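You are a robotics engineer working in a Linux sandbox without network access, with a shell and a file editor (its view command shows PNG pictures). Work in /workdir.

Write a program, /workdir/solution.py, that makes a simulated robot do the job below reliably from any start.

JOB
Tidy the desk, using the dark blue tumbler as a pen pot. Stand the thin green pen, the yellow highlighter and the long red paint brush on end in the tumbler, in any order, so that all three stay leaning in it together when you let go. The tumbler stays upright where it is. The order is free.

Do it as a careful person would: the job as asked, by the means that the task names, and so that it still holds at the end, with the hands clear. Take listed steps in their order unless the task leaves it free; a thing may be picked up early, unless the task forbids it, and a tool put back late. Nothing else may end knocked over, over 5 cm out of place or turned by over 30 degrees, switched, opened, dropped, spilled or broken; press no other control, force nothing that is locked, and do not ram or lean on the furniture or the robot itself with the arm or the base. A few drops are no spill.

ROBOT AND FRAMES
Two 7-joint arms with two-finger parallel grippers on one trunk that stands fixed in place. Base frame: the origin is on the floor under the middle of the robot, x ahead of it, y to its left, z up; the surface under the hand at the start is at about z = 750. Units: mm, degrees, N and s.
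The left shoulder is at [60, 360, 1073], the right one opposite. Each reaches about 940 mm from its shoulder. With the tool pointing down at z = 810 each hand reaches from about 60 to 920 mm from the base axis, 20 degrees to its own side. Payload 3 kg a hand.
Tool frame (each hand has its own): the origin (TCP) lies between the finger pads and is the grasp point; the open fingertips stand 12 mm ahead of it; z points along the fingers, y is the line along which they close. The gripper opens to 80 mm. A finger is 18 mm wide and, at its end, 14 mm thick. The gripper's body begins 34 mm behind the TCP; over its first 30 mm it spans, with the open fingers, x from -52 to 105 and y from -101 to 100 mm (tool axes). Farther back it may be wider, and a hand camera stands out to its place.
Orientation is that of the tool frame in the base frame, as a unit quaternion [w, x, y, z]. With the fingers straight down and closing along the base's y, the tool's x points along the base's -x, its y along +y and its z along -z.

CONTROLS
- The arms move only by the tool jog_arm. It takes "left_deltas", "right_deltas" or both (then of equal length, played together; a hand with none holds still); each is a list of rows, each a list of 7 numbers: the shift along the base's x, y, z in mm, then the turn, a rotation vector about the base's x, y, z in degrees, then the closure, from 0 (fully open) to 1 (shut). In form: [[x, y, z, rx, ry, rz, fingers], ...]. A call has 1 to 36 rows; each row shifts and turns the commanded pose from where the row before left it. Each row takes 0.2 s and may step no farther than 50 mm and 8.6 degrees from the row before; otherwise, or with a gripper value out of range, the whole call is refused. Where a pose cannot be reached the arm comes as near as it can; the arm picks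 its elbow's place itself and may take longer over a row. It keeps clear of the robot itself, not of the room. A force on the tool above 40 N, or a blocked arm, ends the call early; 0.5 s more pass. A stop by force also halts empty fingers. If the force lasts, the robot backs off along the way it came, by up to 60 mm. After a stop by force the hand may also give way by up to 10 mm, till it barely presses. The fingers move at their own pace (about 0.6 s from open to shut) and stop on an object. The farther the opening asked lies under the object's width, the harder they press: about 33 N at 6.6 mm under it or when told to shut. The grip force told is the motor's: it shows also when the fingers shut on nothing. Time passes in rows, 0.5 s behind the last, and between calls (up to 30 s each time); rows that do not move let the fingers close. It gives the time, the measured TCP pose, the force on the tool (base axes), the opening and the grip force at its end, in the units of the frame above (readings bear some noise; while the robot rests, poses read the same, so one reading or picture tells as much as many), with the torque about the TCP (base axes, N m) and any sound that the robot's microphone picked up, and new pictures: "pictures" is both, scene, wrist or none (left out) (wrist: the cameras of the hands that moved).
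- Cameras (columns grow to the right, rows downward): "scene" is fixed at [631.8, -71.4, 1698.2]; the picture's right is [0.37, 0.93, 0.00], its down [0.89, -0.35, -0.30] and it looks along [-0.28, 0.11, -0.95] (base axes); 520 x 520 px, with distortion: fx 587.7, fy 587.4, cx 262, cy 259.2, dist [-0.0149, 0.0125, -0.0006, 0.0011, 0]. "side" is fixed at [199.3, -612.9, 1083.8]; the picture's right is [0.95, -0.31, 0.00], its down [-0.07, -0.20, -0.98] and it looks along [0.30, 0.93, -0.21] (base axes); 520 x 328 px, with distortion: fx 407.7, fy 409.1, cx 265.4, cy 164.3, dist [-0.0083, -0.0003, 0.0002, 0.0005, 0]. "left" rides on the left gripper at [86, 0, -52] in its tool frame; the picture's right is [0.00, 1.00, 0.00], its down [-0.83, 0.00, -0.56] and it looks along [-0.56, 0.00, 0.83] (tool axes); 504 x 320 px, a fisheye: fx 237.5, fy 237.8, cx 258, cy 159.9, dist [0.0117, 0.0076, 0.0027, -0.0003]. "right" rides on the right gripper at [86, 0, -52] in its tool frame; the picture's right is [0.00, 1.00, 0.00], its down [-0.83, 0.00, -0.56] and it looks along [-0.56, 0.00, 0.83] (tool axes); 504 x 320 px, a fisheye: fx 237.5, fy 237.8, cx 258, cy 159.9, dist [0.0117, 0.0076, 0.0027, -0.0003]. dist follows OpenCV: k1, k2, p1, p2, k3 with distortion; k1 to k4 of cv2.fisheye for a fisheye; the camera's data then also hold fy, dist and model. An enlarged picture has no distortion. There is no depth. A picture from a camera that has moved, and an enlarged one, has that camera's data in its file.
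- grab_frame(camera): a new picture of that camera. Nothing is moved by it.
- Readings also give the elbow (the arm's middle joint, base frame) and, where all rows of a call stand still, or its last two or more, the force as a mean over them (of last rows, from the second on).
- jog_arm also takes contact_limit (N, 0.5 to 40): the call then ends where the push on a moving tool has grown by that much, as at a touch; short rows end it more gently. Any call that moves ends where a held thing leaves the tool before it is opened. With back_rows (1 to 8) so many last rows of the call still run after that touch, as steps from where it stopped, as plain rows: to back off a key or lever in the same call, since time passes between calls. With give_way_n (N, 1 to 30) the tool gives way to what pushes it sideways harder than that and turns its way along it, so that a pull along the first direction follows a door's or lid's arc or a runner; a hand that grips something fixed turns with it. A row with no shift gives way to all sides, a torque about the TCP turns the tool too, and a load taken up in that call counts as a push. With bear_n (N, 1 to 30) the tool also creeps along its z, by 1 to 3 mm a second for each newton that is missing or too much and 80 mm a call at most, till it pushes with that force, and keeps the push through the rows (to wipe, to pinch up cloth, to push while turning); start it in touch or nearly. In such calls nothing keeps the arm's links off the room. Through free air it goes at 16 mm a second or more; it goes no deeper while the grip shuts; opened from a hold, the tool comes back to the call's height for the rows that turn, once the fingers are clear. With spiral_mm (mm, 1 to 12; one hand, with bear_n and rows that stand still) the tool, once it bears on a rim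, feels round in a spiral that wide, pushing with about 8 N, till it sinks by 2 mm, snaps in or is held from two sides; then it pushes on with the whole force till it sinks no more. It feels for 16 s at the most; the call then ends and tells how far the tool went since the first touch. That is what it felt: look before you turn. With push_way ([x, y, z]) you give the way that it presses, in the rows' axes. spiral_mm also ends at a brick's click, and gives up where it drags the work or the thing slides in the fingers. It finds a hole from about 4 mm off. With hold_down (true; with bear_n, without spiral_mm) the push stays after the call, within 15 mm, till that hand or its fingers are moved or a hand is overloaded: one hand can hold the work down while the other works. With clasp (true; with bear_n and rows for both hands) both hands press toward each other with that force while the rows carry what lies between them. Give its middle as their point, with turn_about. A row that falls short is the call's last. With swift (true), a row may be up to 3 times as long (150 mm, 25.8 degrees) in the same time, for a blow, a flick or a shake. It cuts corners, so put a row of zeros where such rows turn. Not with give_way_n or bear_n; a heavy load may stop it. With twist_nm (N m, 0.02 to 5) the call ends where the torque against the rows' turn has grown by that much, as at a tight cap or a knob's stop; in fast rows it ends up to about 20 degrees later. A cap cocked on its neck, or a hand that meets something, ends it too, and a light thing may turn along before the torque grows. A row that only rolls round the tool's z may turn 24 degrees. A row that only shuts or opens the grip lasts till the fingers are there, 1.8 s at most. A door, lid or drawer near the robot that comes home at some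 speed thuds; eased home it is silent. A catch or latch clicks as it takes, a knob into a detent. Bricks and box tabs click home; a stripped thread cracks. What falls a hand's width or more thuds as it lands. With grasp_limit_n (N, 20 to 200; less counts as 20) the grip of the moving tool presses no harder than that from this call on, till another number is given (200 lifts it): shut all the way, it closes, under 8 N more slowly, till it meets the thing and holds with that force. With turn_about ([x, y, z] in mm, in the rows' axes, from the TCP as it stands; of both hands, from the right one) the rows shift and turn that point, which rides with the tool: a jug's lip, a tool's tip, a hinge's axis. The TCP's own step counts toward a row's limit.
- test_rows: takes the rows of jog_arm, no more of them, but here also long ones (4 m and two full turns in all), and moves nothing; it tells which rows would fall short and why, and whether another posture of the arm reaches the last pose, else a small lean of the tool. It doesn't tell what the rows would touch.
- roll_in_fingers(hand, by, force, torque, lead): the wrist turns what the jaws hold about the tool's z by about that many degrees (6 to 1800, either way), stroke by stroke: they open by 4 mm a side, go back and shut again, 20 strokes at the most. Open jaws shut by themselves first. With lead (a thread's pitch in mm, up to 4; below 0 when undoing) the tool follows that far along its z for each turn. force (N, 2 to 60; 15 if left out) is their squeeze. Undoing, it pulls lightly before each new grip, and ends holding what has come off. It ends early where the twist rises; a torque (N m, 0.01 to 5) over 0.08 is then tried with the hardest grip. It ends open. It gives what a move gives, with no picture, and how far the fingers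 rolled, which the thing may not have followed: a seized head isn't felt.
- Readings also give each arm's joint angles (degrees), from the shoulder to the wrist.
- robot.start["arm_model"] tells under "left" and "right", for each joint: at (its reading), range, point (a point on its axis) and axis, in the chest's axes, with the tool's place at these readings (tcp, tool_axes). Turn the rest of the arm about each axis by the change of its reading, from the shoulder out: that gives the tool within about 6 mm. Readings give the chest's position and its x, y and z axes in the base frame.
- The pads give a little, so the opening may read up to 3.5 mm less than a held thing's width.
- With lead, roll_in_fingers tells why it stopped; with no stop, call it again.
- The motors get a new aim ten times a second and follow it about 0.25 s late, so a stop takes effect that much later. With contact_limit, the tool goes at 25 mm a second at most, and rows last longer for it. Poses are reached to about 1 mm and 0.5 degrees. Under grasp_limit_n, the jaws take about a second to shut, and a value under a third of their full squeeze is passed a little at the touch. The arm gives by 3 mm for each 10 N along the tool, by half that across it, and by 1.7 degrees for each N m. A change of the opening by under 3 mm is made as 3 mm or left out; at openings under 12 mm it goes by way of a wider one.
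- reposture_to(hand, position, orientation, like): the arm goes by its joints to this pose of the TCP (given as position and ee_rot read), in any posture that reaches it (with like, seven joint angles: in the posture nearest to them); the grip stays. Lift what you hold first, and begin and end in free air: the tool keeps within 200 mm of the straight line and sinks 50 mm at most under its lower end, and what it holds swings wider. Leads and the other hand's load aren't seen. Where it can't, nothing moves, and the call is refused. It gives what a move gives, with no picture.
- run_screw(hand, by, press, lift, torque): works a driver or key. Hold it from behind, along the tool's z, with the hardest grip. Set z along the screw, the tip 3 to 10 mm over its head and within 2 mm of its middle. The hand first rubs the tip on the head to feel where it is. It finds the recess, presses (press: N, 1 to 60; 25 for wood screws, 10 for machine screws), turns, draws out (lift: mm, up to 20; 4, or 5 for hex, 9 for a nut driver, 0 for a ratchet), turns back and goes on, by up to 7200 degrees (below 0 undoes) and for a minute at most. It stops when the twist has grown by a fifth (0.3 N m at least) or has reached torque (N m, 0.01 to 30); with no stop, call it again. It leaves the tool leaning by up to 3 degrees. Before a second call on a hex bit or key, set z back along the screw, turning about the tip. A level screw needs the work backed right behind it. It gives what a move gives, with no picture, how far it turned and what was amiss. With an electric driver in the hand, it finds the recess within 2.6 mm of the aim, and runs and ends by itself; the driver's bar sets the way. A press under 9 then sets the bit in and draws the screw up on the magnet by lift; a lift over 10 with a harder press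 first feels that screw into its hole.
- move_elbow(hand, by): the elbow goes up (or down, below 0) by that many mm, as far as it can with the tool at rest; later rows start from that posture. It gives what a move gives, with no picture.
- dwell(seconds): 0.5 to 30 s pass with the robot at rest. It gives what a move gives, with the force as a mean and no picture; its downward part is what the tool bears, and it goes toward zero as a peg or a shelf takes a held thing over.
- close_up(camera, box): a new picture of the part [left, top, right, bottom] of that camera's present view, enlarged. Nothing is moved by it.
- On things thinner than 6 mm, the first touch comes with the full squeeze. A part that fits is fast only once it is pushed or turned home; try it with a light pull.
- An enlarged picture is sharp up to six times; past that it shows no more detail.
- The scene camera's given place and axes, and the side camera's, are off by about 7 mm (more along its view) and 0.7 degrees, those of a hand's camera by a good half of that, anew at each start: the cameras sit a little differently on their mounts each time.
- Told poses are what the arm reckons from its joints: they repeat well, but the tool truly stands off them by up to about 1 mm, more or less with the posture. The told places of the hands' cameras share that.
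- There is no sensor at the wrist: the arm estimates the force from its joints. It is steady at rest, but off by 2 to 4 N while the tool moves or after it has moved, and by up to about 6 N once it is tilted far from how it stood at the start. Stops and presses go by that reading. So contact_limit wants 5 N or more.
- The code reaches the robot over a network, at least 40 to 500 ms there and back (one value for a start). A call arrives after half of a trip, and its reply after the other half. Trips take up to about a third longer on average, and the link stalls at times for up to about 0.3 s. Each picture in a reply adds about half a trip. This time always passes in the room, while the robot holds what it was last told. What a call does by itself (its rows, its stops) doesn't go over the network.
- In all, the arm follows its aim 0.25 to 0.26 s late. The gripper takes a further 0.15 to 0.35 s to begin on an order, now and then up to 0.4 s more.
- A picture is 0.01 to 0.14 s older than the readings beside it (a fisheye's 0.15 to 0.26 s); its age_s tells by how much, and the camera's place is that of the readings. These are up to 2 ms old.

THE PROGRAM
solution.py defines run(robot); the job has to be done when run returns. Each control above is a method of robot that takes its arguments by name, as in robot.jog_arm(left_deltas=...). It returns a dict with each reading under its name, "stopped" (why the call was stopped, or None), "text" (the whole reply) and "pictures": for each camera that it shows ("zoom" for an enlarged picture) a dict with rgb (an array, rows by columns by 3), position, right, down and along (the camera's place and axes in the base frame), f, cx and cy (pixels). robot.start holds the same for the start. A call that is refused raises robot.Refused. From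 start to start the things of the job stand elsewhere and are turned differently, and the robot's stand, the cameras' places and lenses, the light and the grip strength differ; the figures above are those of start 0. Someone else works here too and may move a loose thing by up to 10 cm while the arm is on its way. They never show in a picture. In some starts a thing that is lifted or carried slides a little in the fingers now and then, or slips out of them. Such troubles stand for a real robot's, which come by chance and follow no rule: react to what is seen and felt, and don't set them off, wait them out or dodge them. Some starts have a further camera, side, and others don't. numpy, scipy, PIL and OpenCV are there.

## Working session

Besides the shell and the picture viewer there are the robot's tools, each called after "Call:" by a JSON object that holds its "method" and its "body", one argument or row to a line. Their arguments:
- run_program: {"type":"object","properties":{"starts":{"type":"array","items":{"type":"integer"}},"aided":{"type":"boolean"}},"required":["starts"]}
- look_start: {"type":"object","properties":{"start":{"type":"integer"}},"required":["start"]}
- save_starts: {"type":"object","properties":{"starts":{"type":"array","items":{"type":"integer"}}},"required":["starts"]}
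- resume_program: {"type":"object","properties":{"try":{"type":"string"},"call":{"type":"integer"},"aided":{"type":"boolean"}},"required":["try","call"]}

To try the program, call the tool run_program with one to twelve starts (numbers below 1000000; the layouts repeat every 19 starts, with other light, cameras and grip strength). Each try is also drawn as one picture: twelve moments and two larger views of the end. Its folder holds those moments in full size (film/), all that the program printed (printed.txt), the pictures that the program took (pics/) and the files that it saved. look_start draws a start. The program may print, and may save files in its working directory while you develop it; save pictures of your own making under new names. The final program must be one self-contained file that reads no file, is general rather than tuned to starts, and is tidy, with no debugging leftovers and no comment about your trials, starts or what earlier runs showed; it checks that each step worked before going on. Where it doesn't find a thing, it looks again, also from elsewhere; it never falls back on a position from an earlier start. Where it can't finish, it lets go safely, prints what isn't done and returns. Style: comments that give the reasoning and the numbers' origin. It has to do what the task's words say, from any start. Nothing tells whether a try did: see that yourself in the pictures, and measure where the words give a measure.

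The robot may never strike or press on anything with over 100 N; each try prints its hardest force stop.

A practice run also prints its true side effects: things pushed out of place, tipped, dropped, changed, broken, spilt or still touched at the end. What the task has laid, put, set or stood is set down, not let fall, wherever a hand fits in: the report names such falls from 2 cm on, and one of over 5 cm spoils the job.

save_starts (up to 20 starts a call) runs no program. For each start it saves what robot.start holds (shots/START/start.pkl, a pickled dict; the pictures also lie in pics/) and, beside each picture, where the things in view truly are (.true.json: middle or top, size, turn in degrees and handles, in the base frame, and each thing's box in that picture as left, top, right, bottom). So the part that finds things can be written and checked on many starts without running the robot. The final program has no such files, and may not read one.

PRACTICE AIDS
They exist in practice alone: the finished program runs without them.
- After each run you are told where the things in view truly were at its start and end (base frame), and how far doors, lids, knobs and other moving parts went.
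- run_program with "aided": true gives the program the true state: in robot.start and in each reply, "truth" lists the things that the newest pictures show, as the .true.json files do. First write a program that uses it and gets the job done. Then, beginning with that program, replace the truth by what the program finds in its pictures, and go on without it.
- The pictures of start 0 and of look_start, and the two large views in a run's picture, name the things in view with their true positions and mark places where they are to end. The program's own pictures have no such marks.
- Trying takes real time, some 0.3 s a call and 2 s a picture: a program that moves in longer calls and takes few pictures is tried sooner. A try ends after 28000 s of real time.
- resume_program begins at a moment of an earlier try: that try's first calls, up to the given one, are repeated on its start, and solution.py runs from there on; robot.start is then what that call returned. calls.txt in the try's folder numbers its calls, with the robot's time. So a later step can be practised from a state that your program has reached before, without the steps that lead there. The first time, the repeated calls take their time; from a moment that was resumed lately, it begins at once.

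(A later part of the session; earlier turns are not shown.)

View /workdir/m.png

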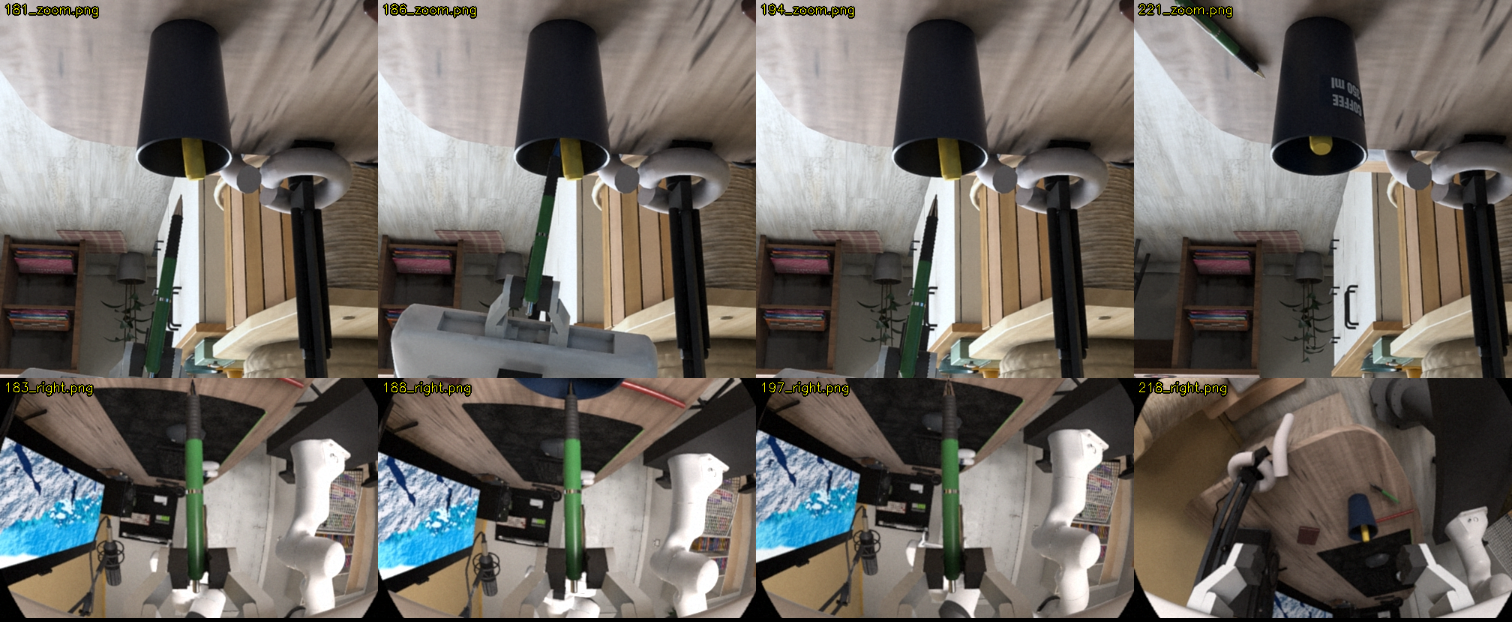

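```bash
cd /workdir; ls; ls runs | tail -20; cat runs/020_start5703/printed.txt; sed -n 160,200p runs/020_start5703/calls.txt | cut -c1-300
```

```text
dev
m.png
m1.png
m2.png
m_left.png
m_right.png
m_scene.png
m_side.png
pics
runs
shots
solution.py
start0
tab.py
018_start3806
019_start5709
019_start5710
019_start5711
019_start5712
019_start5713
019_start5714
019_start5715
019_start5716
019_start5717
019_start5718
020_start5700
020_start5701
020_start5702
020_start5703
020_start5704
020_start5705
020_start5706
020_start5707
020_start5708
Fetching the pen: no way into the tumbler with the pen held as it is
Fetching the pen: stopped in row 4 (right hand): the held thing left the tool; the commanded pose is now the measured one
Fetching the paint brush: stopped in row 4 (left hand): the held thing left the tool; the commanded pose is now the measured one
Done: all three stand in the tumbler.
160 197.6 s close_up
161 198.7 s dwell
162 198.7 s grab_frame
163 199.9 s jog_arm
164 200.6 s test_rows
165 200.6 s test_rows
166 201.4 s jog_arm
167 202.5 s dwell
168 202.5 s close_up
169 203.6 s dwell
170 203.7 s grab_frame
171 207.9 s jog_arm
172 209.9 s test_rows
173 212.9 s jog_arm
174 217.6 s jog_arm
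175 220.3 s jog_arm
176 221.1 s jog_arm
177 222.3 s jog_arm
178 223.6 s jog_arm
179 223.7 s test_rows
180 223.8 s test_rows
181 231.7 s jog_arm
182 239.5 s jog_arm
183 243.3 s jog_arm
184 245.1 s jog_arm
185 246.2 s dwell
186 246.2 s grab_frame
187 247.4 s dwell
188 247.4 s grab_frame
189 248.5 s jog_arm
190 249.6 s dwell
191 249.6 s close_up
192 251.2 s jog_arm
193 252.3 s dwell
194 252.3 s close_up
195 255.7 s test_rows
196 256.3 s test_rows
197 256.4 s test_rows
198 259.7 s test_rows
199 260.3 s test_rows
200 260.4 s test_rows
```

```bash
cd /workdir; cat dev/p1.py
```

```text
"""Stand a pen, a highlighter and a paint brush on end in a tumbler.

Each of the three (a "rod" below) is pinched near one end with the hand leaning back along it, so that a
turn of the wrist stands it up with the hand still above it. It is then lowered along a free line into the
tumbler until its foot touches the floor, and let go. One arm works at a time. The other waits at its home
pose, from where its camera watches the tumbler and how the rod sits in the fingers.

Units are mm, degrees and N. A pose is (x, y, z, yaw, roll, pitch): the TCP, and turns about z, x and y of a
hand that points straight down with its camera toward the robot. Yaw is not wrapped, so it also tells which
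way round the wrist is wound.
"""
import contextlib
import copy
import functools
import itertools
from collections import Counter, namedtuple

import cv2
import numpy as np
from scipy.optimize import least_squares, minimize
from scipy.spatial.transform import Rotation

# ---------------------------------------------------------------- sizes of the things and of the robot

DESK = 750.0                     # the desk's top, as the robot's description gives it
WORK_AREA = (230, 800, -330, 400)  # x and y range searched: the end of the desk that both arms reach

# Outlines measured on maps of the desk, from the foot of the microphone boom's post: the mat's end, and the desk's.
MAT = np.array([(-359, 680), (-353, 455), (52, 464), (48, 680)])
DESK_END = np.array([(-415, 680), (-380, 300), (-325, 100), (-305, 45), (-260, 12), (300, 10), (300, 680)])

# The tumbler is a cone, 115 high, 79 across at the rim and 60 at the base; its floor lies 3 above the desk.
RIM, FLOOR = DESK + 115, DESK + 3
RIM_RADIUS, BASE_RADIUS, WALL = 39.5, 30.0, 2.5

# A rod runs from its tail to its head (the highlighter's cap, the pen's point, the brush's bristles).
# `bands` are its stretches of colour, (from, to, tone, weight) measured from the tail, its own paint first.
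# `holds` are the ways to hold it, (head down?, distance from the foot to the pinch, cost): the pinch has to
# stay about at the rim, 112 over the floor, and leave some length beyond it. The pen goes in point down
# and the brush bristles up.
Kind = namedtuple("Kind", "name length radius bands holds")
HIGHLIGHTER = Kind("highlighter", 122, 8.5,
                   bands=((7, 122, "yellow", 1), (0, 7, "white", 0.3)), holds=((True, 110, 0), (False, 110, 0)))
PEN = Kind("pen", 142, 5.0,
           bands=((10, 92, "green", 1), (92, 125, "dark", 0.3)), holds=((True, 122, 0), (True, 114, 10)))
BRUSH = Kind("paint brush", 183, 6.0,
             bands=((0, 140, "red", 1), (160, 183, "yellow", 0.3)), holds=((False, 130, 0), (False, 150, 8)))
KINDS = (HIGHLIGHTER, PEN, BRUSH)  # shortest first: the fingers then stay above what is already in the tumbler

UP = np.array([0.0, 0.0, 1.0])
HAND_DOWN = np.diag([-1.0, 1.0, -1.0])
FULL_OPENING = 80.0
MOST_ROWS = 36
OVERHEAD = 1010.0  # a TCP this high clears the tallest thing, the brush in the tumbler, by 60
TOUCH = 7.0  # N; the force reading drifts by up to 4 while the arm moves

# Home: high beside the work area, short of the microphone boom, the camera looking across the desk.
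HOME = {"left": np.array([415.0, 385, 1085, -66, 0, -10]), "right": np.array([415.0, -280, 1085, 66, 0, -10])}


class Trouble(Exception):
    """A step did not work, but may on another try; the message says what was seen or felt."""


class GivenUp(Exception):
    """There is no safe way to go on."""


# ---------------------------------------------------------------- geometry

def unit(v):
    return v / np.linalg.norm(v, axis=-1, keepdims=True)


def shortfall(value, enough):
    return np.maximum(enough - value, 0)


def bearing(vector):
    return np.degrees(np.arctan2(vector[1], vector[0]))


def wound_near(yaw, near):
    return yaw + 360 * round((near - yaw) / 360)


def grid(*values):
    """All combinations of the values, one in each row."""
    return np.array(list(itertools.product(*values)), float)


def ring(radius, count):
    angle = np.linspace(0, 2 * np.pi, count, endpoint=False)
    return radius * np.c_[np.cos(angle), np.sin(angle)]


def at_height(xy, z):
    xy = np.asarray(xy, float)
    return np.concatenate([xy, np.broadcast_to(z, xy.shape[:-1])[..., None]], axis=-1)


def level_way(degrees):
    return at_height(np.stack([np.cos(np.radians(degrees)), np.sin(np.radians(degrees))], axis=-1), 0)


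def tool_axes(pose):
    return Rotation.from_euler("ZXY", np.asarray(pose)[..., 3:], degrees=True).as_matrix() @ HAND_DOWN


def from_tool(poses, points):
    """Where points of the tool frame lie at each of the poses: an array of poses by points by 3."""
    poses = np.atleast_2d(poses)
    return poses[:, None, :3] + np.einsum("nab,mb->nma", tool_axes(poses), points)


def shifted(pose, shift):
    moved = np.array(pose, float)
    moved[..., :3] += shift
    return moved


def steps(waypoints, mm=28.0, degrees=6.0):
    """The poses after the first waypoint, in steps well within a row's limits (50 mm, 8.6 degrees)."""
    poses = []
    for a, b in zip(waypoints, waypoints[1:]):
        turn = np.hypot(np.abs(b - a)[3:5].sum(), b[5] - a[5])
        count = int(np.ceil(max(np.linalg.norm(b[:3] - a[:3]) / mm, turn / degrees, 1)))
        poses.extend(np.linspace(a, b, count + 1)[1:])
    return np.array(poses)


def segment_distance(points, a, b):
    along = b - a
    share = np.clip((points - a) @ along / max(along @ along, 1e-9), 0, 1)
    return np.linalg.norm(points - a - share[..., None] * along, axis=-1)


def balls_at(centres, radius):
    """Rows of (x, y, z, radius): everything that moves is modelled as such balls."""
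    centres = np.asarray(centres, float)
    return np.concatenate([centres, np.full(centres.shape[:-1] + (1,), float(radius))], axis=-1)


def hand_balls(side, opening):
    """A hand in its tool frame, as measured in pictures; fine at the fingers, which enter the tumbler."""
    gap = opening / 2
    pads = balls_at(grid((-6.5, 6.5), (gap + 3, gap + 11.5), (9, 1.5, -6)), 3)
    flare = balls_at([(x, gap + y, z) for x in (-5.5, 5.5) for y, z in ((13, -14), (18, -22), (21, -30))], 5)
    finger = np.vstack([pads, flare])
    left = np.vstack([
        finger, finger * (1, -1, 1, 1),
        balls_at(grid((-13, 13), np.linspace(-93, 93, 14), (-43,)), 9),      # the body's front edges
        balls_at(grid((0,), np.linspace(-80, 80, 7), (-62, -94)), 25),       # the body
        balls_at(grid((-44,), (-9, 9), (-56, -67, -78)), 9),                 # the block on its back
        balls_at([(95, 0, -68)], 23),                                        # the camera
        balls_at([(72, 0, -78), (55, 0, -86), (38, 0, -92)], 11),            # its stalk
        balls_at([(0, 0, -135)], 52),                                        # the last link
        balls_at(grid((-23, 0, 23), (45, 61, 77), (-117, -135)), 13),        # its handle
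    ])
    return left if side == "left" else left * (1, -1, 1, 1)


class Rod(namedtuple("Rod", "kind foot top head_down")):
    """A rod's axis. `foot` is the end that goes down into the tumbler: the head if `head_down`, else the tail."""

    @classmethod
    def lying_at(cls, kind, xy, degrees, head_down):
        middle, half = at_height(xy, DESK + kind.radius), kind.length / 2 * level_way(degrees)
        return cls(kind, middle - half, middle + half, head_down)

    @property
    def middle(self):
        return (self.foot + self.top) / 2

    @property
    def way(self):
        return unit(self.top - self.foot)

    @property
    def level_pitch(self):
        """Of a rod in the tool frame: the pitch of the hand at which it lies level."""
        return np.degrees(np.arctan2(-self.way[2], -self.way[0]))

    def in_tool(self, pose):
        foot, top = (np.array([self.foot, self.top]) - pose[:3]) @ tool_axes(pose)
        return self._replace(foot=foot, top=top)

    def in_room(self, pose):
        foot, top = from_tool(pose, np.array([self.foot, self.top]))[0]
        return self._replace(foot=foot, top=top)

    def with_foot(self, head_down):
        return self if head_down == self.head_down else Rod(self.kind, self.top, self.foot, head_down)

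    def moved(self, shift):
        return self._replace(foot=self.foot + shift, top=self.top + shift)

    def apart(self, other):
        """How far the ends of two sightings of the rod lie apart."""
        other = other.with_foot(self.head_down)
        return max(np.linalg.norm(self.foot - other.foot), np.linalg.norm(self.top - other.top))

    def balls(self):
        inset = self.kind.radius * self.way
        return balls_at(np.linspace(self.foot + inset, self.top - inset, 16), self.kind.radius)

    def capsule(self):
        inset = self.kind.radius * self.way
        return self.foot + inset, self.top - inset / 2, self.kind.radius


class World:
    """What a moving arm has to keep clear of, as last seen."""

    def __init__(self):
        self.tumbler = None   # (x, y) of its axis
        self.lying = {}       # kind: Rod on the desk
        self.standing = {}    # kind: Rod in the tumbler
        self.lay_at = {kind: [] for kind in KINDS}  # the places from which each rod has had to be shifted
        self.post = None      # (x, y) of the microphone boom's post
        self.fixtures = []    # capsules (end, end, radius) round the boom and its neighbours
        self.clutter = []     # capsules round other things on the desk

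    def gap(self, balls, without=None, hollow=False):
        """Least distance from each set of balls (..., n, 4) to the things; the desk's top is not counted."""
        rods = [rod.capsule() for rod in (*self.lying.values(), *self.standing.values()) if rod.kind is not without]
        gap = capsule_gap(balls, self.fixtures + self.clutter + rods)
        if self.tumbler is None:
            return gap
        section = np.stack([np.linalg.norm(balls[..., :2] - self.tumbler, axis=-1), balls[..., 2]], axis=-1)
        rim = np.array([RIM_RADIUS - WALL / 2, RIM - WALL / 2])
        shell = segment_distance(section, np.array([BASE_RADIUS - WALL / 2, DESK]), rim) - WALL / 2
        if not hollow:
            shell = np.where(section[..., 0] < rim[0], section[..., 1] - RIM, shell)
        return np.minimum(gap, (shell - balls[..., 3]).min(axis=-1))


def capsule_gap(balls, capsules, far=60.0):
    """Least distance from each set of balls to the capsules (end, end, radius); those `far` from all are skipped."""
    centres = balls[..., :3]
    margin = balls[..., 3].max() + far
    low, high = centres.reshape(-1, 3).min(axis=0) - margin, centres.reshape(-1, 3).max(axis=0) + margin
    distance = np.full(centres.shape[:-1], margin)
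    for a, b, radius in capsules:
        if (np.minimum(a, b) - radius < high).all() and (np.maximum(a, b) + radius > low).all():
            distance = np.minimum(distance, segment_distance(centres, a, b) - radius)
    return (distance - balls[..., 3]).min(axis=-1)


def fixtures_round(post):
    """Capsules round the microphone boom and the furniture by it, from the found foot of its post."""
    parts = (
        ((0, 0, 0), (0, 25, 505), 32),           # the post
        ((0, 25, 505), (0, 556, 490), 40),       # the boom, across the desk
        ((0, 580, 480), (0, 740, 370), 95),      # the microphone in its mount
        ((0, 5, -8), (0, 5, -8), 72),            # the sock knotted round the post
        ((-75, 25, 28), (-95, -25, 5), 22),      # its end, over the desk's edge
        ((238, 261, 0), (238, 261, 260), 148),   # the speaker
        ((-215, 628, 5), (-155, 628, 5), 42),    # the mouse
        ((330, 450, 250), (330, 1100, 250), 150),  # the monitor
        ((190, -290, 0), (190, -290, 330), 240),   # the cat tree beside the desk
    )
    origin = at_height(post, DESK)
    return [(origin + a, origin + b, radius) for a, b, radius in parts]


# ---------------------------------------------------------------- an arm

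class Arm:
    """One arm: its readings, a model of its joints, and its moves."""

    def __init__(self, robot, side):
        self.robot, self.side = robot, side
        model = robot.start["arm_model"][side]
        chest, origin = np.array(robot.start["chest axes"], float).T, np.array(robot.start["chest position"], float)
        self.zero, self.limits = np.radians(model["at"]), np.radians(model["range"])
        self.points = np.array(model["point"]) @ chest.T + origin
        self.axes = unit(np.array(model["axis"]) @ chest.T)
        self.tcp, self.tool = chest @ model["tcp"] + origin, chest @ np.array(model["tool_axes"]).T
        self.cross = np.array([np.cross(np.eye(3), axis) for axis in self.axes])
        self.pose = np.zeros(6)
        self.closure = 0.0
        self.home_joints = None
        self.read(robot.start)

    def read(self, reply):
        w, x, y, z = reply[f"{self.side}_ee_rot"]
        turn = Rotation.from_quat([x, y, z, w]) * Rotation.from_matrix(HAND_DOWN)
        yaw, roll, pitch = turn.as_euler("ZXY", degrees=True)
        self.pose = np.array([*reply[f"{self.side}_position"], wound_near(yaw, self.pose[3]), roll, pitch])
        self.joints = np.radians(reply[f"{self.side}_joint angles"])
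        self.opening = reply[f"{self.side}_opening"]
        self.way_here = [self.pose]

    def after(self, waypoints, joints):
        """A stand-in for planning ahead: this arm as it will stand after going through the waypoints."""
        arm = copy.copy(self)
        arm.pose, arm.joints, arm.way_here = waypoints[-1], joints, self.way_here and [*self.way_here, *waypoints]
        return arm

    def at_home(self):
        """A stand-in for this arm back at home, by whatever way."""
        arm = copy.copy(self)
        arm.pose, arm.joints, arm.way_here = HOME[self.side], self.home_joints, None
        return arm

    def gets_here(self):
        """Of a stand-in: whether the robot itself, which also knows where its trunk is, finds the way here in reach."""
        if not self.way_here:
            return True
        for pace in (3, 6, 12):  # test_rows takes long rows, but no more than 36
            poses = steps(self.way_here, 28 * pace, 6 * pace)
            if len(poses) <= MOST_ROWS:
                break
        try:
            reply = self.robot.test_rows(**self.rows([self.way_here[0], *poses]))
        except self.robot.Refused:  # over 4 m or two turns in all
            return False
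        return "fall short" not in reply["text"]

    def wound_up(self):
        """At home: by how many degrees the joints are off their usual angles, beyond the 20 that do no harm."""
        return max(np.degrees(np.abs(self.joints - self.home_joints).max()) - 20, 0)

    def chain(self, joints):
        """Each joint's point and axis, the TCP and the tool's axes at these joint angles."""
        change = (joints - self.zero)[:, None, None]
        turns = np.eye(3) + np.sin(change) * self.cross + (1 - np.cos(change)) * self.cross @ self.cross
        turn, shift, points, axes = np.eye(3), np.zeros(3), [], []
        for point, axis, own in zip(self.points, self.axes, turns):
            points.append(turn @ point + shift)
            axes.append(turn @ axis)
            turn = turn @ own
            shift = points[-1] - turn @ point
        return np.array(points), np.array(axes), turn @ self.tcp + shift, turn @ self.tool

    def follow(self, poses):
        """The joint angles along the poses, or None if the arm would fall short or whip through a dead point.

        jog_arm moves the joints as little as it can and leaves it to the others when one is at its end, so
        least-norm steps foretell its postures to a few degrees."""
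        def least_norm(jacobian, error):
            return jacobian.T @ np.linalg.solve(jacobian @ jacobian.T + 1e-6 * np.eye(6), error)

        joints, track = self.joints, []
        for pose, wanted in zip(poses, tool_axes(poses)):
            before = joints
            for _ in range(2):
                points, axes, tcp, tool = self.chain(joints)
                error = np.r_[(pose[:3] - tcp) / 1000, cv2.Rodrigues(wanted @ tool.T)[0][:, 0]]
                jacobian = np.c_[np.cross(axes, tcp - points) / 1000, axes].T
                step = least_norm(jacobian, error)
                allowed = np.clip(step, *(self.limits.T - joints))
                free = allowed == step
                if not free.all():
                    step = allowed * ~free + least_norm(jacobian * free, error - jacobian @ (allowed * ~free))
                joints = joints + step
            room = np.where(joints < before, joints - self.limits[:, 0], self.limits[:, 1] - joints)
            near_end = room < np.radians(3)
            # The others can stand in for one joint that rolls, but hardly for one that bends (every second one).
            if near_end.sum() > 1 or near_end[1::2].any() or np.abs(joints - before).max() > np.radians(20):
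                return None
            track.append(joints)
        return np.array(track)

    def hand(self, opening):
        return hand_balls(self.side, opening)

    def link_balls(self, joints):
        """Forearm and wrist. The elbow stays near the shoulder, where there is nothing to hit."""
        points, axes, tcp, tool = self.chain(joints)
        wrist, across = points[4], axes[5]
        back = axes[4] * np.sign(axes[4] @ (points[3] - wrist))
        forearm = [(*(wrist + b * back + side * across), r) for b, side, r in (
            (330, 0, 70), (230, 0, 80), (150, 60, 62), (150, -60, 62), (70, 75, 58), (70, -75, 58), (0, 75, 60),
            (0, -75, 60), (0, 0, 65))]
        head = [(*(tcp + z * tool[:, 2] + side * across), 56) for z, side in ((-245, 0), (-200, 25), (-200, -25))]
        return np.array(forearm + head)

    def column(self):
        """A capsule round the arm's base and shoulder."""
        return at_height(self.points[0, :2], DESK), self.points[0], 115

    def capsules(self):
        """The whole arm as it stands, as an obstacle for the other one."""
        points, _, tcp, tool = self.chain(self.joints)
        body = tcp - 65 * tool[:, 2]
        return [self.column(), (points[0], points[3], 100), (points[3], points[4], 130),
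                (tcp - 110 * tool[:, 2], tcp - 230 * tool[:, 2], 95),
                (body - 65 * tool[:, 1], body + 65 * tool[:, 1], 80), (body, body + 95 * tool[:, 0], 30)]

    def rows(self, path):
        """The argument for jog_arm that leads along the path from its first pose on."""
        axes = tool_axes(path)
        turns = Rotation.from_matrix(axes[1:] @ axes[:-1].transpose(0, 2, 1)).as_rotvec(degrees=True)
        rows = np.c_[np.diff(path, axis=0)[:, :3], turns, np.full(len(turns), self.closure)]
        return {f"{self.side}_deltas": rows.tolist()}

    def jog(self, poses, **options):
        """Run through the poses and make sure of having arrived; gives the reason if the move was stopped."""
        for first in range(0, len(poses), MOST_ROWS):
            part = poses[first:first + MOST_ROWS]
            reply = self.robot.jog_arm(**self.rows([self.pose, *part]), **options)
            self.pose = (self.pose + part[-1]) / 2  # near enough to tell how the yaw is wound, wherever it stopped
            self.read(reply)
            if reply["stopped"]:
                return reply["stopped"]
            miss = np.abs(self.pose - part[-1])
            if miss[:3].max() > 5 or miss[3:].max() > 3:
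                raise Trouble(f"the {self.side} hand fell short of its aim")
        return None

    def move(self, *waypoints):
        """Go through the waypoints in free air."""
        stopped = self.jog(steps([self.pose, *waypoints]))
        if stopped:
            raise Trouble(stopped)

    def feel(self, goal, mm):
        """Go slowly toward `goal` in rows of `mm`; tells whether a touch ended the move."""
        stopped = self.jog(steps([self.pose, goal], mm=mm), contact_limit=TOUCH)
        if stopped and self.closure == 1 and "left the tool" in stopped:
            raise Trouble(stopped)
        return bool(stopped)

    def set_down(self, goal, way):
        """Go down against `way` till a touch, expected at `goal`, and ease off; the last bit is felt in short rows."""
        touched = self.feel(shifted(goal, 9 * way), 5) or self.feel(shifted(goal, -5 * way), 0.8)
        if touched:
            self.move(shifted(self.pose, way))

    def raise_elbow(self):
        """With the elbow at its highest the arm is in one and the same posture, however it came to this pose."""
        self.read(self.robot.move_elbow(hand=self.side, by=300))

    def set_jaws(self, opening):
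        self.closure = 1 - opening / FULL_OPENING
        self.jog(self.pose[None])
```

```bash
cd /workdir; cat dev/p3.py
```

```text
# ---------------------------------------------------------------- planning

YAW_MIDDLE = {"left": -42, "right": 72}  # the yaw at which the last joint is mid-range, over the desk
# With the rod upright the hand leans back. At these yaws it leans to its own side, where the wrist is well bent.
YAW_UPRIGHT = {"left": -72, "right": 72}
TILT, BACK_TILT = 40, -24  # of the hand at the pinch; past these its body or its camera would brush things on the desk
HUB_X = 430.0          # over the desk, between its near edge and the boom
HOVER = 110.0          # over the pinch: the fingertips are level with the rim and the camera sees the whole rod
ENTRY = 40.0           # of the foot over the rim when the hold is measured: clear of the pen's top, 27 over it
DIP = 8.0              # of the foot under the rim when the entry is checked: too little to tip the tumbler over
PICK_PLAY, RELEASE_PLAY = 16.0, 7.0  # how much wider than the rod the jaws stand

# A pinch is `reach` from the foot, with the hand leaning toward the top by `tilt` and turned off square by `skew`.
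Pinch = namedtuple("Pinch", "head_down reach tilt skew cost")
Grasp = namedtuple("Grasp", "pinch pose held opening cost")
# `entry`, `dipped`, `on_line` and `pose` (at the floor) are the poses on the way down; `way` points up the rod.
Insertion = namedtuple("Insertion", "entry dipped on_line pose way cost")
Route = namedtuple("Route", "waypoints end")  # `end` is a planner for the arm as it will stand there
Pick = namedtuple("Pick", "planner grasp waypoints")


def placed(poses, balls):
    """Balls of the tool frame at each of the poses."""
    centres = from_tool(poses, balls[:, :3])
    return np.concatenate([centres, np.broadcast_to(balls[:, 3:], centres.shape[:2] + (1,))], axis=-1)


def lowest(balls):
    return (balls[..., 2] - balls[..., 3]).min(axis=-1)


def standing_pinches(kind, tilts=(TILT, 30, 20)):
    """The pinches from which a turn of the wrist stands the rod up."""
    return [Pinch(head_down, reach, tilt, 0, cost + 0.5 * (TILT - tilt))
            for (head_down, reach, cost), tilt in itertools.product(kind.holds, tilts)]


def shifting_pinches(kind):
    """The pinches that will do for laying the rod elsewhere. Best is an upright hand, square on the middle.

    Beside the tumbler only an end can be had, with the hand leaning outward and its camera on the far side."""
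    middle = kind.length / 2
    places = list(itertools.product(np.linspace(middle, kind.length - 12, 4), (0, 20, TILT)))
    places += list(itertools.product(np.linspace(10, middle, 4), (BACK_TILT,)))
    skews = (0, -15, 15, -30, 30, -45, 45)
    return [Pinch(head_down, reach, tilt, skew, 0.2 * (abs(reach - middle) + max(tilt, -2 * tilt)) + 0.7 * abs(skew))
            for head_down, (reach, tilt), skew in itertools.product((False, True), places, skews)]


def squared(rod, pose):
    """The lying rod once the jaws at `pose` have centred it and turned it square."""
    way = level_way(pose[3])
    foot = at_height(pose[:2], rod.foot[2]) - (pose[:3] - rod.foot) @ rod.way * way
    return rod._replace(foot=foot, top=foot + rod.kind.length * way)


def grasp_at(rod, pinch, near_yaw):
    """The grasp of a lying rod with the fingertips on the desk."""
    rod, (tilt, skew) = rod.with_foot(pinch.head_down), np.radians([pinch.tilt, pinch.skew])
    depth = 12 * np.cos(tilt) + 9 * abs(np.sin(tilt))  # a pad's lowest corner: 12 ahead of the TCP, 9 to the side
    yaw = wound_near(bearing(rod.way) + pinch.skew, near_yaw)
    pose = np.r_[(rod.foot + pinch.reach * rod.way)[:2], DESK + depth, yaw, 0, pinch.tilt]
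    opening = (2 * rod.kind.radius + 22 * abs(np.sin(skew))) / np.cos(skew) + PICK_PLAY  # 22: a leaning pad's length
    return Grasp(pinch, pose, squared(rod, pose).in_tool(pose), opening, pinch.cost)


def retreat(pose):
    """The way out after letting go: the fingers draw back along themselves, where there is room for them, then rise."""
    back = shifted(pose, -70 * tool_axes(pose)[:, 2])
    return [back, shifted(back, 60 * UP)]


def down_and_out(insertion):
    """The waypoints that follow an insertion's entry."""
    return [insertion.dipped, insertion.on_line, insertion.pose, *retreat(insertion.pose)]


class Planner:
    """Finds grasps, insertions and routes for one arm while the other stands still and watches."""

    def __init__(self, arm, other, world, clearance=10):
        self.arm, self.other, self.world, self.clearance = arm, other, world, clearance

    # ------------------------------------------------------------ routes

    def through(self, waypoints):
        """The route through the waypoints, if the arm can follow it with its links clear of everything.

        Where it already stands a little too near to something, it may draw away."""
        arm, poses = self.arm, np.vstack([self.arm.pose, steps([self.arm.pose, *waypoints])])
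        track = arm.follow(poses)
        if track is None:
            return None
        links, hand = np.array([arm.link_balls(joints) for joints in track]), placed(poses, arm.hand(FULL_OPENING))
        other = self.other.capsules()
        for spare in (self.world.gap(links) - self.clearance, lowest(links) - DESK - 25,
                      capsule_gap(links, other), capsule_gap(hand, other + [arm.column()])):
            if spare.min() < min(0, spare[0] - 1):
                return None
        return Route(waypoints, Planner(arm.after(waypoints, track[-1]), self.other, self.world, self.clearance))

    def detours(self, goal):
        """Via poses to try, the plainest first. With the hand upright a change of yaw takes only the last joint."""
        start = self.arm.pose
        yield []
        for pose in (start, goal):  # under the boom the wrist has to stay low
            yield [np.r_[min(pose[0], HUB_X), pose[1:]]]
        for height in max(start[2], goal[2]) + np.array([0, 50, 110]):
            first, last = (np.r_[pose[:2], height, pose[3:]] for pose in (start, goal))
            yield [first, last]
            yield [np.r_[first[:3], goal[3], 0, 0], last]
            yield [first, np.r_[last[:3], start[3], 0, 0]]
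            yield [np.r_[first[:4], 0, 0], np.r_[(first[:3] + last[:3]) / 2, goal[3], 0, 0], last]
            for aside in (-50, 50):  # round the dead point of a straight wrist
                yield [np.r_[min(start[0], HUB_X), first[1:3], start[3] + aside, start[4:]]]
            for y in (-60, 60, 180):
                yield [first, np.r_[HUB_X, y, height, (start[3] + goal[3]) / 2, 0, 0], last]

    def routes(self, goal, held=None, first=()):
        """The routes through free air to `goal`; the lists of via poses in `first` are tried first."""
        balls, kind = self.arm.hand(self.arm.opening), held and held.kind
        if held:
            balls = np.vstack([self.arm.hand(2 * kind.radius), held.balls()])
        ends = placed([self.arm.pose, goal], balls)
        margin = min(25, self.world.gap(ends, kind).min() - 4)
        level = min(DESK + 60, lowest(ends).min() - 4)
        for vias in itertools.chain(first, self.detours(goal)):
            swept = placed(steps([self.arm.pose, *vias, goal], mm=10, degrees=3), balls)
            if lowest(swept).min() > level and self.world.gap(swept, kind).min() > margin:
                route = self.through([*vias, goal])
                if route:
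                    yield route

    def leads_on(self, route, then):
        """Whether the arm can go on from the route's end through the waypoints in `then`, and from there home."""
        beyond, back = route.end.through([route.waypoints[-1], *then]), [*route.waypoints[::-1], self.arm.pose]
        return beyond and any(beyond.end.routes(HOME[self.arm.side], first=([], back))) and beyond.end.arm.gets_here()

    def route(self, goal, held=None, then=()):
        """The plainest route to `goal`, if it leads on through the waypoints in `then`."""
        route = next(self.routes(goal, held), None)
        return route if route and self.leads_on(route, then) else None

    def route_home(self, trail):
        """A short cut can leave the shoulder wound up; then the arm goes back along its `trail`, raised if need be.

        The links' and the boom's models are each 10 mm and more too thick, which is drawn on if nothing else works."""
        back = trail[::-1]
        raised = [np.r_[pose[:2], max(pose[2], OVERHEAD), pose[3:]] for pose in [self.arm.pose, *back]]
        for clearance in (self.clearance, 0, -10):
            planner, found = Planner(self.arm, self.other, self.world, clearance), []
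            for route in planner.routes(HOME[self.arm.side], first=([], back, raised)):
                if route.end.arm.gets_here():
                    found.append(route)
                    if not route.end.arm.wound_up():
                        break
            if found:
                return min(found, key=lambda route: route.end.arm.wound_up())
        return None

    # ------------------------------------------------------------ on the desk

    def descent_gap(self, pose, kind, opening):
        """How close the open hand comes to anything but this kind of rod on its way down to `pose`."""
        descent = steps([shifted(pose, HOVER * UP), pose], mm=10)
        return self.world.gap(placed(descent, self.arm.hand(opening)), kind).min()

    def grasps(self, rod, pinches):
        """The grasps of a lying rod that leave the hand clear, with either winding of the wrist."""
        middle = YAW_MIDDLE[self.arm.side]
        for pinch in pinches:
            grasp = grasp_at(rod, pinch, middle)
            gap = self.descent_gap(grasp.pose, rod.kind, grasp.opening)
            if pinch.skew:  # the jaws will swing the rod round
                swing = [grasp.pose - (0, 0, 0, share * pinch.skew, 0, 0) for share in (0, 0.5)]
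                gap = min(gap, 3 + self.world.gap(placed(swing, grasp.held.balls()), rod.kind).min())
            for winding in (0, -360, 360):
                pose = grasp.pose + (0, 0, 0, winding, 0, 0)
                if gap > 3 and abs(pose[3] - middle) < 200:
                    yield grasp._replace(pose=pose, cost=grasp.cost + 2 * shortfall(gap, 12))

    def approach(self, pose, held=None):
        """A route to the hover pose over `pose`, from which the arm can go on down."""
        return self.route(shifted(pose, HOVER * UP), held, then=[pose])

    def is_handy(self, rod):
        """Whether this arm can pinch a rod lying so, with room to spare, and take it to the tumbler."""
        for grasp in self.grasps(rod, [pinch for pinch in standing_pinches(rod.kind) if pinch.cost <= 5]):
            route = grasp.cost <= 5 and self.approach(grasp.pose)
            if route and route.end.delivery(grasp.held):
                return True
        return False

    def free_spots(self, held):
        """Where on the bare wood the held rod could lie, nearest first: the rod there and the hand's pose."""
        kind, post, outline, spots = held.kind, self.world.post, np.float32(DESK_END), []
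        pitch = np.clip(held.level_pitch, BACK_TILT, TILT)
        balls = np.vstack([self.arm.hand(FULL_OPENING), held.balls()])
        for x, y, turn in grid(np.arange(-310, -139, 34), np.arange(90, 411, 40), np.arange(-180, 180, 30)):
            rod = Rod.lying_at(kind, post + (x, y), turn, held.head_down)
            inside = min(cv2.pointPolygonTest(outline, end[:2] - post, True) for end in (rod.foot, rod.top))
            room = self.world.gap(rod.balls(), kind)
            if inside > 25 and room > 20:
                pose = np.array([0, 0, 0, wound_near(turn, YAW_MIDDLE[self.arm.side]), 0, pitch])
                pose[:3] = rod.middle - tool_axes(pose) @ held.middle
                pose[2] += shortfall(lowest(placed(pose, balls))[0], DESK)
                effort = np.linalg.norm(pose[:2] - self.arm.pose[:2]) + abs(pose[3] - self.arm.pose[3])
                cramped = shortfall(inside, 70) + shortfall(room, 45) + shortfall(np.hypot(x, y), 300) / 2
                spots.append((effort + 4 * cramped, rod, pose))
        return [spot[1:] for spot in sorted(spots, key=lambda spot: spot[0])]

    def put_down(self, held):
        """A route to the hover pose over a clear spot of the desk from which an arm can take the rod to the tumbler.

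        The rod may roll a little, so that arm has to have clearance to spare; and where it lay before will not do."""
        kind = held.kind
        homes = [self.arm.at_home(), self.other.at_home()]
        usual = grasp_at(Rod.lying_at(kind, (0, 0), 0, False), standing_pinches(kind)[0], 0).held
        spots = [(rod, pose) for rod, pose in self.free_spots(held)
                 if all(rod.apart(former) > 40 for former in self.world.lay_at[kind])]
        for clearance in (self.clearance + 15, self.clearance):
            takers = [Planner(*arms, self.world, clearance) for arms in (homes, homes[::-1])]
            takers = [taker for taker in takers if taker.delivery(usual)]
            for rod, pose in spots if takers else ():
                if self.descent_gap(pose, kind, 2 * kind.radius + PICK_PLAY) > 12:
                    route = any(taker.is_handy(rod) for taker in takers) and self.approach(pose, held)
                    if route:
                        return route
        return None

    # ------------------------------------------------------------ into the tumbler

    def mouth(self, kind):
        """The place in the tumbler's mouth that is farthest from the rim and from the tops of the rods in it."""
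        spots = self.world.tumbler + np.vstack([ring(radius, 2 * radius + 1) for radius in range(0, 22, 3)])
        probes = np.stack([at_height(spots, RIM + height) for height in (-DIP, 0, 10, 20, 30)], axis=1)
        return spots[self.world.gap(balls_at(probes, kind.radius), kind, hollow=True).argmax()]

    def lines(self, kind):
        """The best lines for a rod from the tumbler's floor up: their feet, directions and costs."""
        spots = self.world.tumbler + np.vstack([ring(0, 1), ring(7, 6), ring(13, 12), ring(18, 12), ring(22, 12)])
        feet = at_height(np.repeat(spots, len(spots), axis=0), FLOOR)
        ways = unit(at_height(np.tile(spots, (len(spots), 1)), RIM) - feet)
        lean = np.degrees(np.arccos(ways[:, 2]))
        axes = feet[:, None] + np.arange(kind.radius, 190, 8)[:, None] * ways[:, None]
        room = self.world.gap(balls_at(axes, kind.radius), kind, hollow=True)
        # At a lean of 10 degrees none of the three can balance on its end, so it comes to rest against the rim.
        cost = 3 * shortfall(room, 7) + 2 * shortfall(lean, 10) + 2 * shortfall(16, lean)
        best = np.argsort(cost)[:100]
        return feet[best], ways[best], cost[best]

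    def insertions(self, held):
        """For each yaw, the best way down into the tumbler that leaves the hand clear."""
        kind, world = held.kind, self.world
        feet, ways, line_cost = self.lines(kind)
        mouth, hand = self.mouth(kind), self.arm.hand(2 * kind.radius + RELEASE_PLAY)
        for aside in range(-72, 73, 12):
            yaw = YAW_UPRIGHT[self.arm.side] + aside
            local = Rotation.from_euler("z", -yaw, degrees=True).apply(ways)
            roll, lean = np.degrees([np.arctan2(-local[:, 1], local[:, 2]), np.arcsin(local[:, 0])])
            poses = np.c_[feet, np.full(len(feet), yaw), roll, held.level_pitch - 90 + lean]
            poses[:, :3] -= tool_axes(poses) @ held.foot
            gap = lowest(placed(poses, hand)) - DESK - 8
            for rise in (0, 10, 22, 45, 80):
                gap = np.minimum(gap, world.gap(placed(shifted(poses, rise * ways), hand), kind, hollow=True))
            cost = line_cost + 4 * shortfall(gap, 8) + 0.3 * np.abs(roll) + 0.003 * aside ** 2
            i = np.where(gap > 2, cost, np.inf).argmin()
            if gap[i] > 2:
                entry, dipped = (shifted(poses[i], at_height(mouth, z) - feet[i]) for z in (RIM + ENTRY, RIM - DIP))
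                on_line = shifted(poses[i], ways[i] * (RIM - 25 - FLOOR))
                yield Insertion(entry, dipped, on_line, poses[i], ways[i], cost[i])

    def delivery(self, held):
        """The best insertion that the arm can see through, and the waypoints to its entry; None if there is none."""
        hand = self.arm.hand(2 * held.kind.radius + RELEASE_PLAY)
        for insertion in sorted(self.insertions(held), key=lambda i: i.cost + 0.1 * abs(i.entry[3] - self.arm.pose[3])):
            if self.world.gap(placed(retreat(insertion.pose), hand), held.kind).min() > 5:
                route = self.route(insertion.entry, held, then=down_and_out(insertion))
                if route:
                    return insertion, route.waypoints
        return None

    def exposure(self, held, waypoints):
        """How likely the rod is to end off the desk, or out of reach behind the boom, if it slips out on this way.

        A rod that falls level stays within about 20 of the spot; one that lands on its end goes half its length
        and more. Each row also counts a little in itself, so that the shorter of two safe ways wins."""
        post, outline = self.world.post, np.float32(DESK_END)
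        feet, tops = from_tool(steps([self.arm.pose, *waypoints]), np.array([held.foot, held.top])).transpose(1, 0, 2)
        spots = (feet + tops)[:, :2] / 2 - post
        room = [min(cv2.pointPolygonTest(outline, spot, True), 40 - spot[0]) for spot in spots]
        scatter = 20 + 70 * np.abs(unit(tops - feet)[:, 2])
        return np.sum(np.exp(-(np.maximum(room, 0) / scatter) ** 2 / 2) + 0.02)

    def safest_carry(self, held, insertion):
        """The least exposed waypoints to the entry; mostly the rod stays level and low till it is by the tumbler."""
        start, goal = self.arm.pose, insertion.entry
        ways = list(self.detours(goal))
        for offset in np.vstack([ring(radius, 8) for radius in (60, 110, 160)]):
            upright = shifted(goal, at_height(offset, 0))
            ways += [[upright], [np.r_[upright[:2], start[2], goal[3], start[4:]], upright]]
        ways.sort(key=lambda vias: self.exposure(held, [*vias, goal]))
        routes = self.routes(goal, held, first=ways)
        return next((route.waypoints for route in routes if self.leads_on(route, down_and_out(insertion))), None)


def ranked_grasps(planners, rod, pinches):
    options = [(grasp, planner) for planner in planners for grasp in planner.grasps(rod, pinches)]
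    return sorted(options, key=lambda option: option[0].cost)


def pick_for_tumbler(planners, rod):
    """The cheapest pick, over both arms, from which the rod can go straight into the tumbler; None if there is none."""
    best, least = None, np.inf
    for grasp, planner in ranked_grasps(planners, rod, standing_pinches(rod.kind)):
        if best and grasp.cost > best.grasp.cost + 8:
            break
        route = planner.approach(grasp.pose)
        delivery = route and route.end.delivery(grasp.held)
        if delivery:
            insertion, waypoints = delivery
            carry = np.abs(np.diff([route.waypoints[-1], *waypoints], axis=0)).sum(axis=0)
            cost = grasp.cost + insertion.cost + 0.02 * carry[:3].sum() + 0.05 * carry[3]
            if cost < least:
                best, least = Pick(planner, grasp, route.waypoints), cost
    return best


def pick_for_shifting(planners, rod):
    """The cheapest pick from which the rod can be laid down in a handier place; None if there is none."""
    options = ranked_grasps(planners, rod, shifting_pinches(rod.kind))
    reached = ((grasp, planner, planner.approach(grasp.pose)) for grasp, planner in options)
    for grasp, planner, route in itertools.islice((option for option in reached if option[2]), 8):
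        if route.end.put_down(grasp.held):
            return Pick(planner, grasp, route.waypoints)
    return None
```

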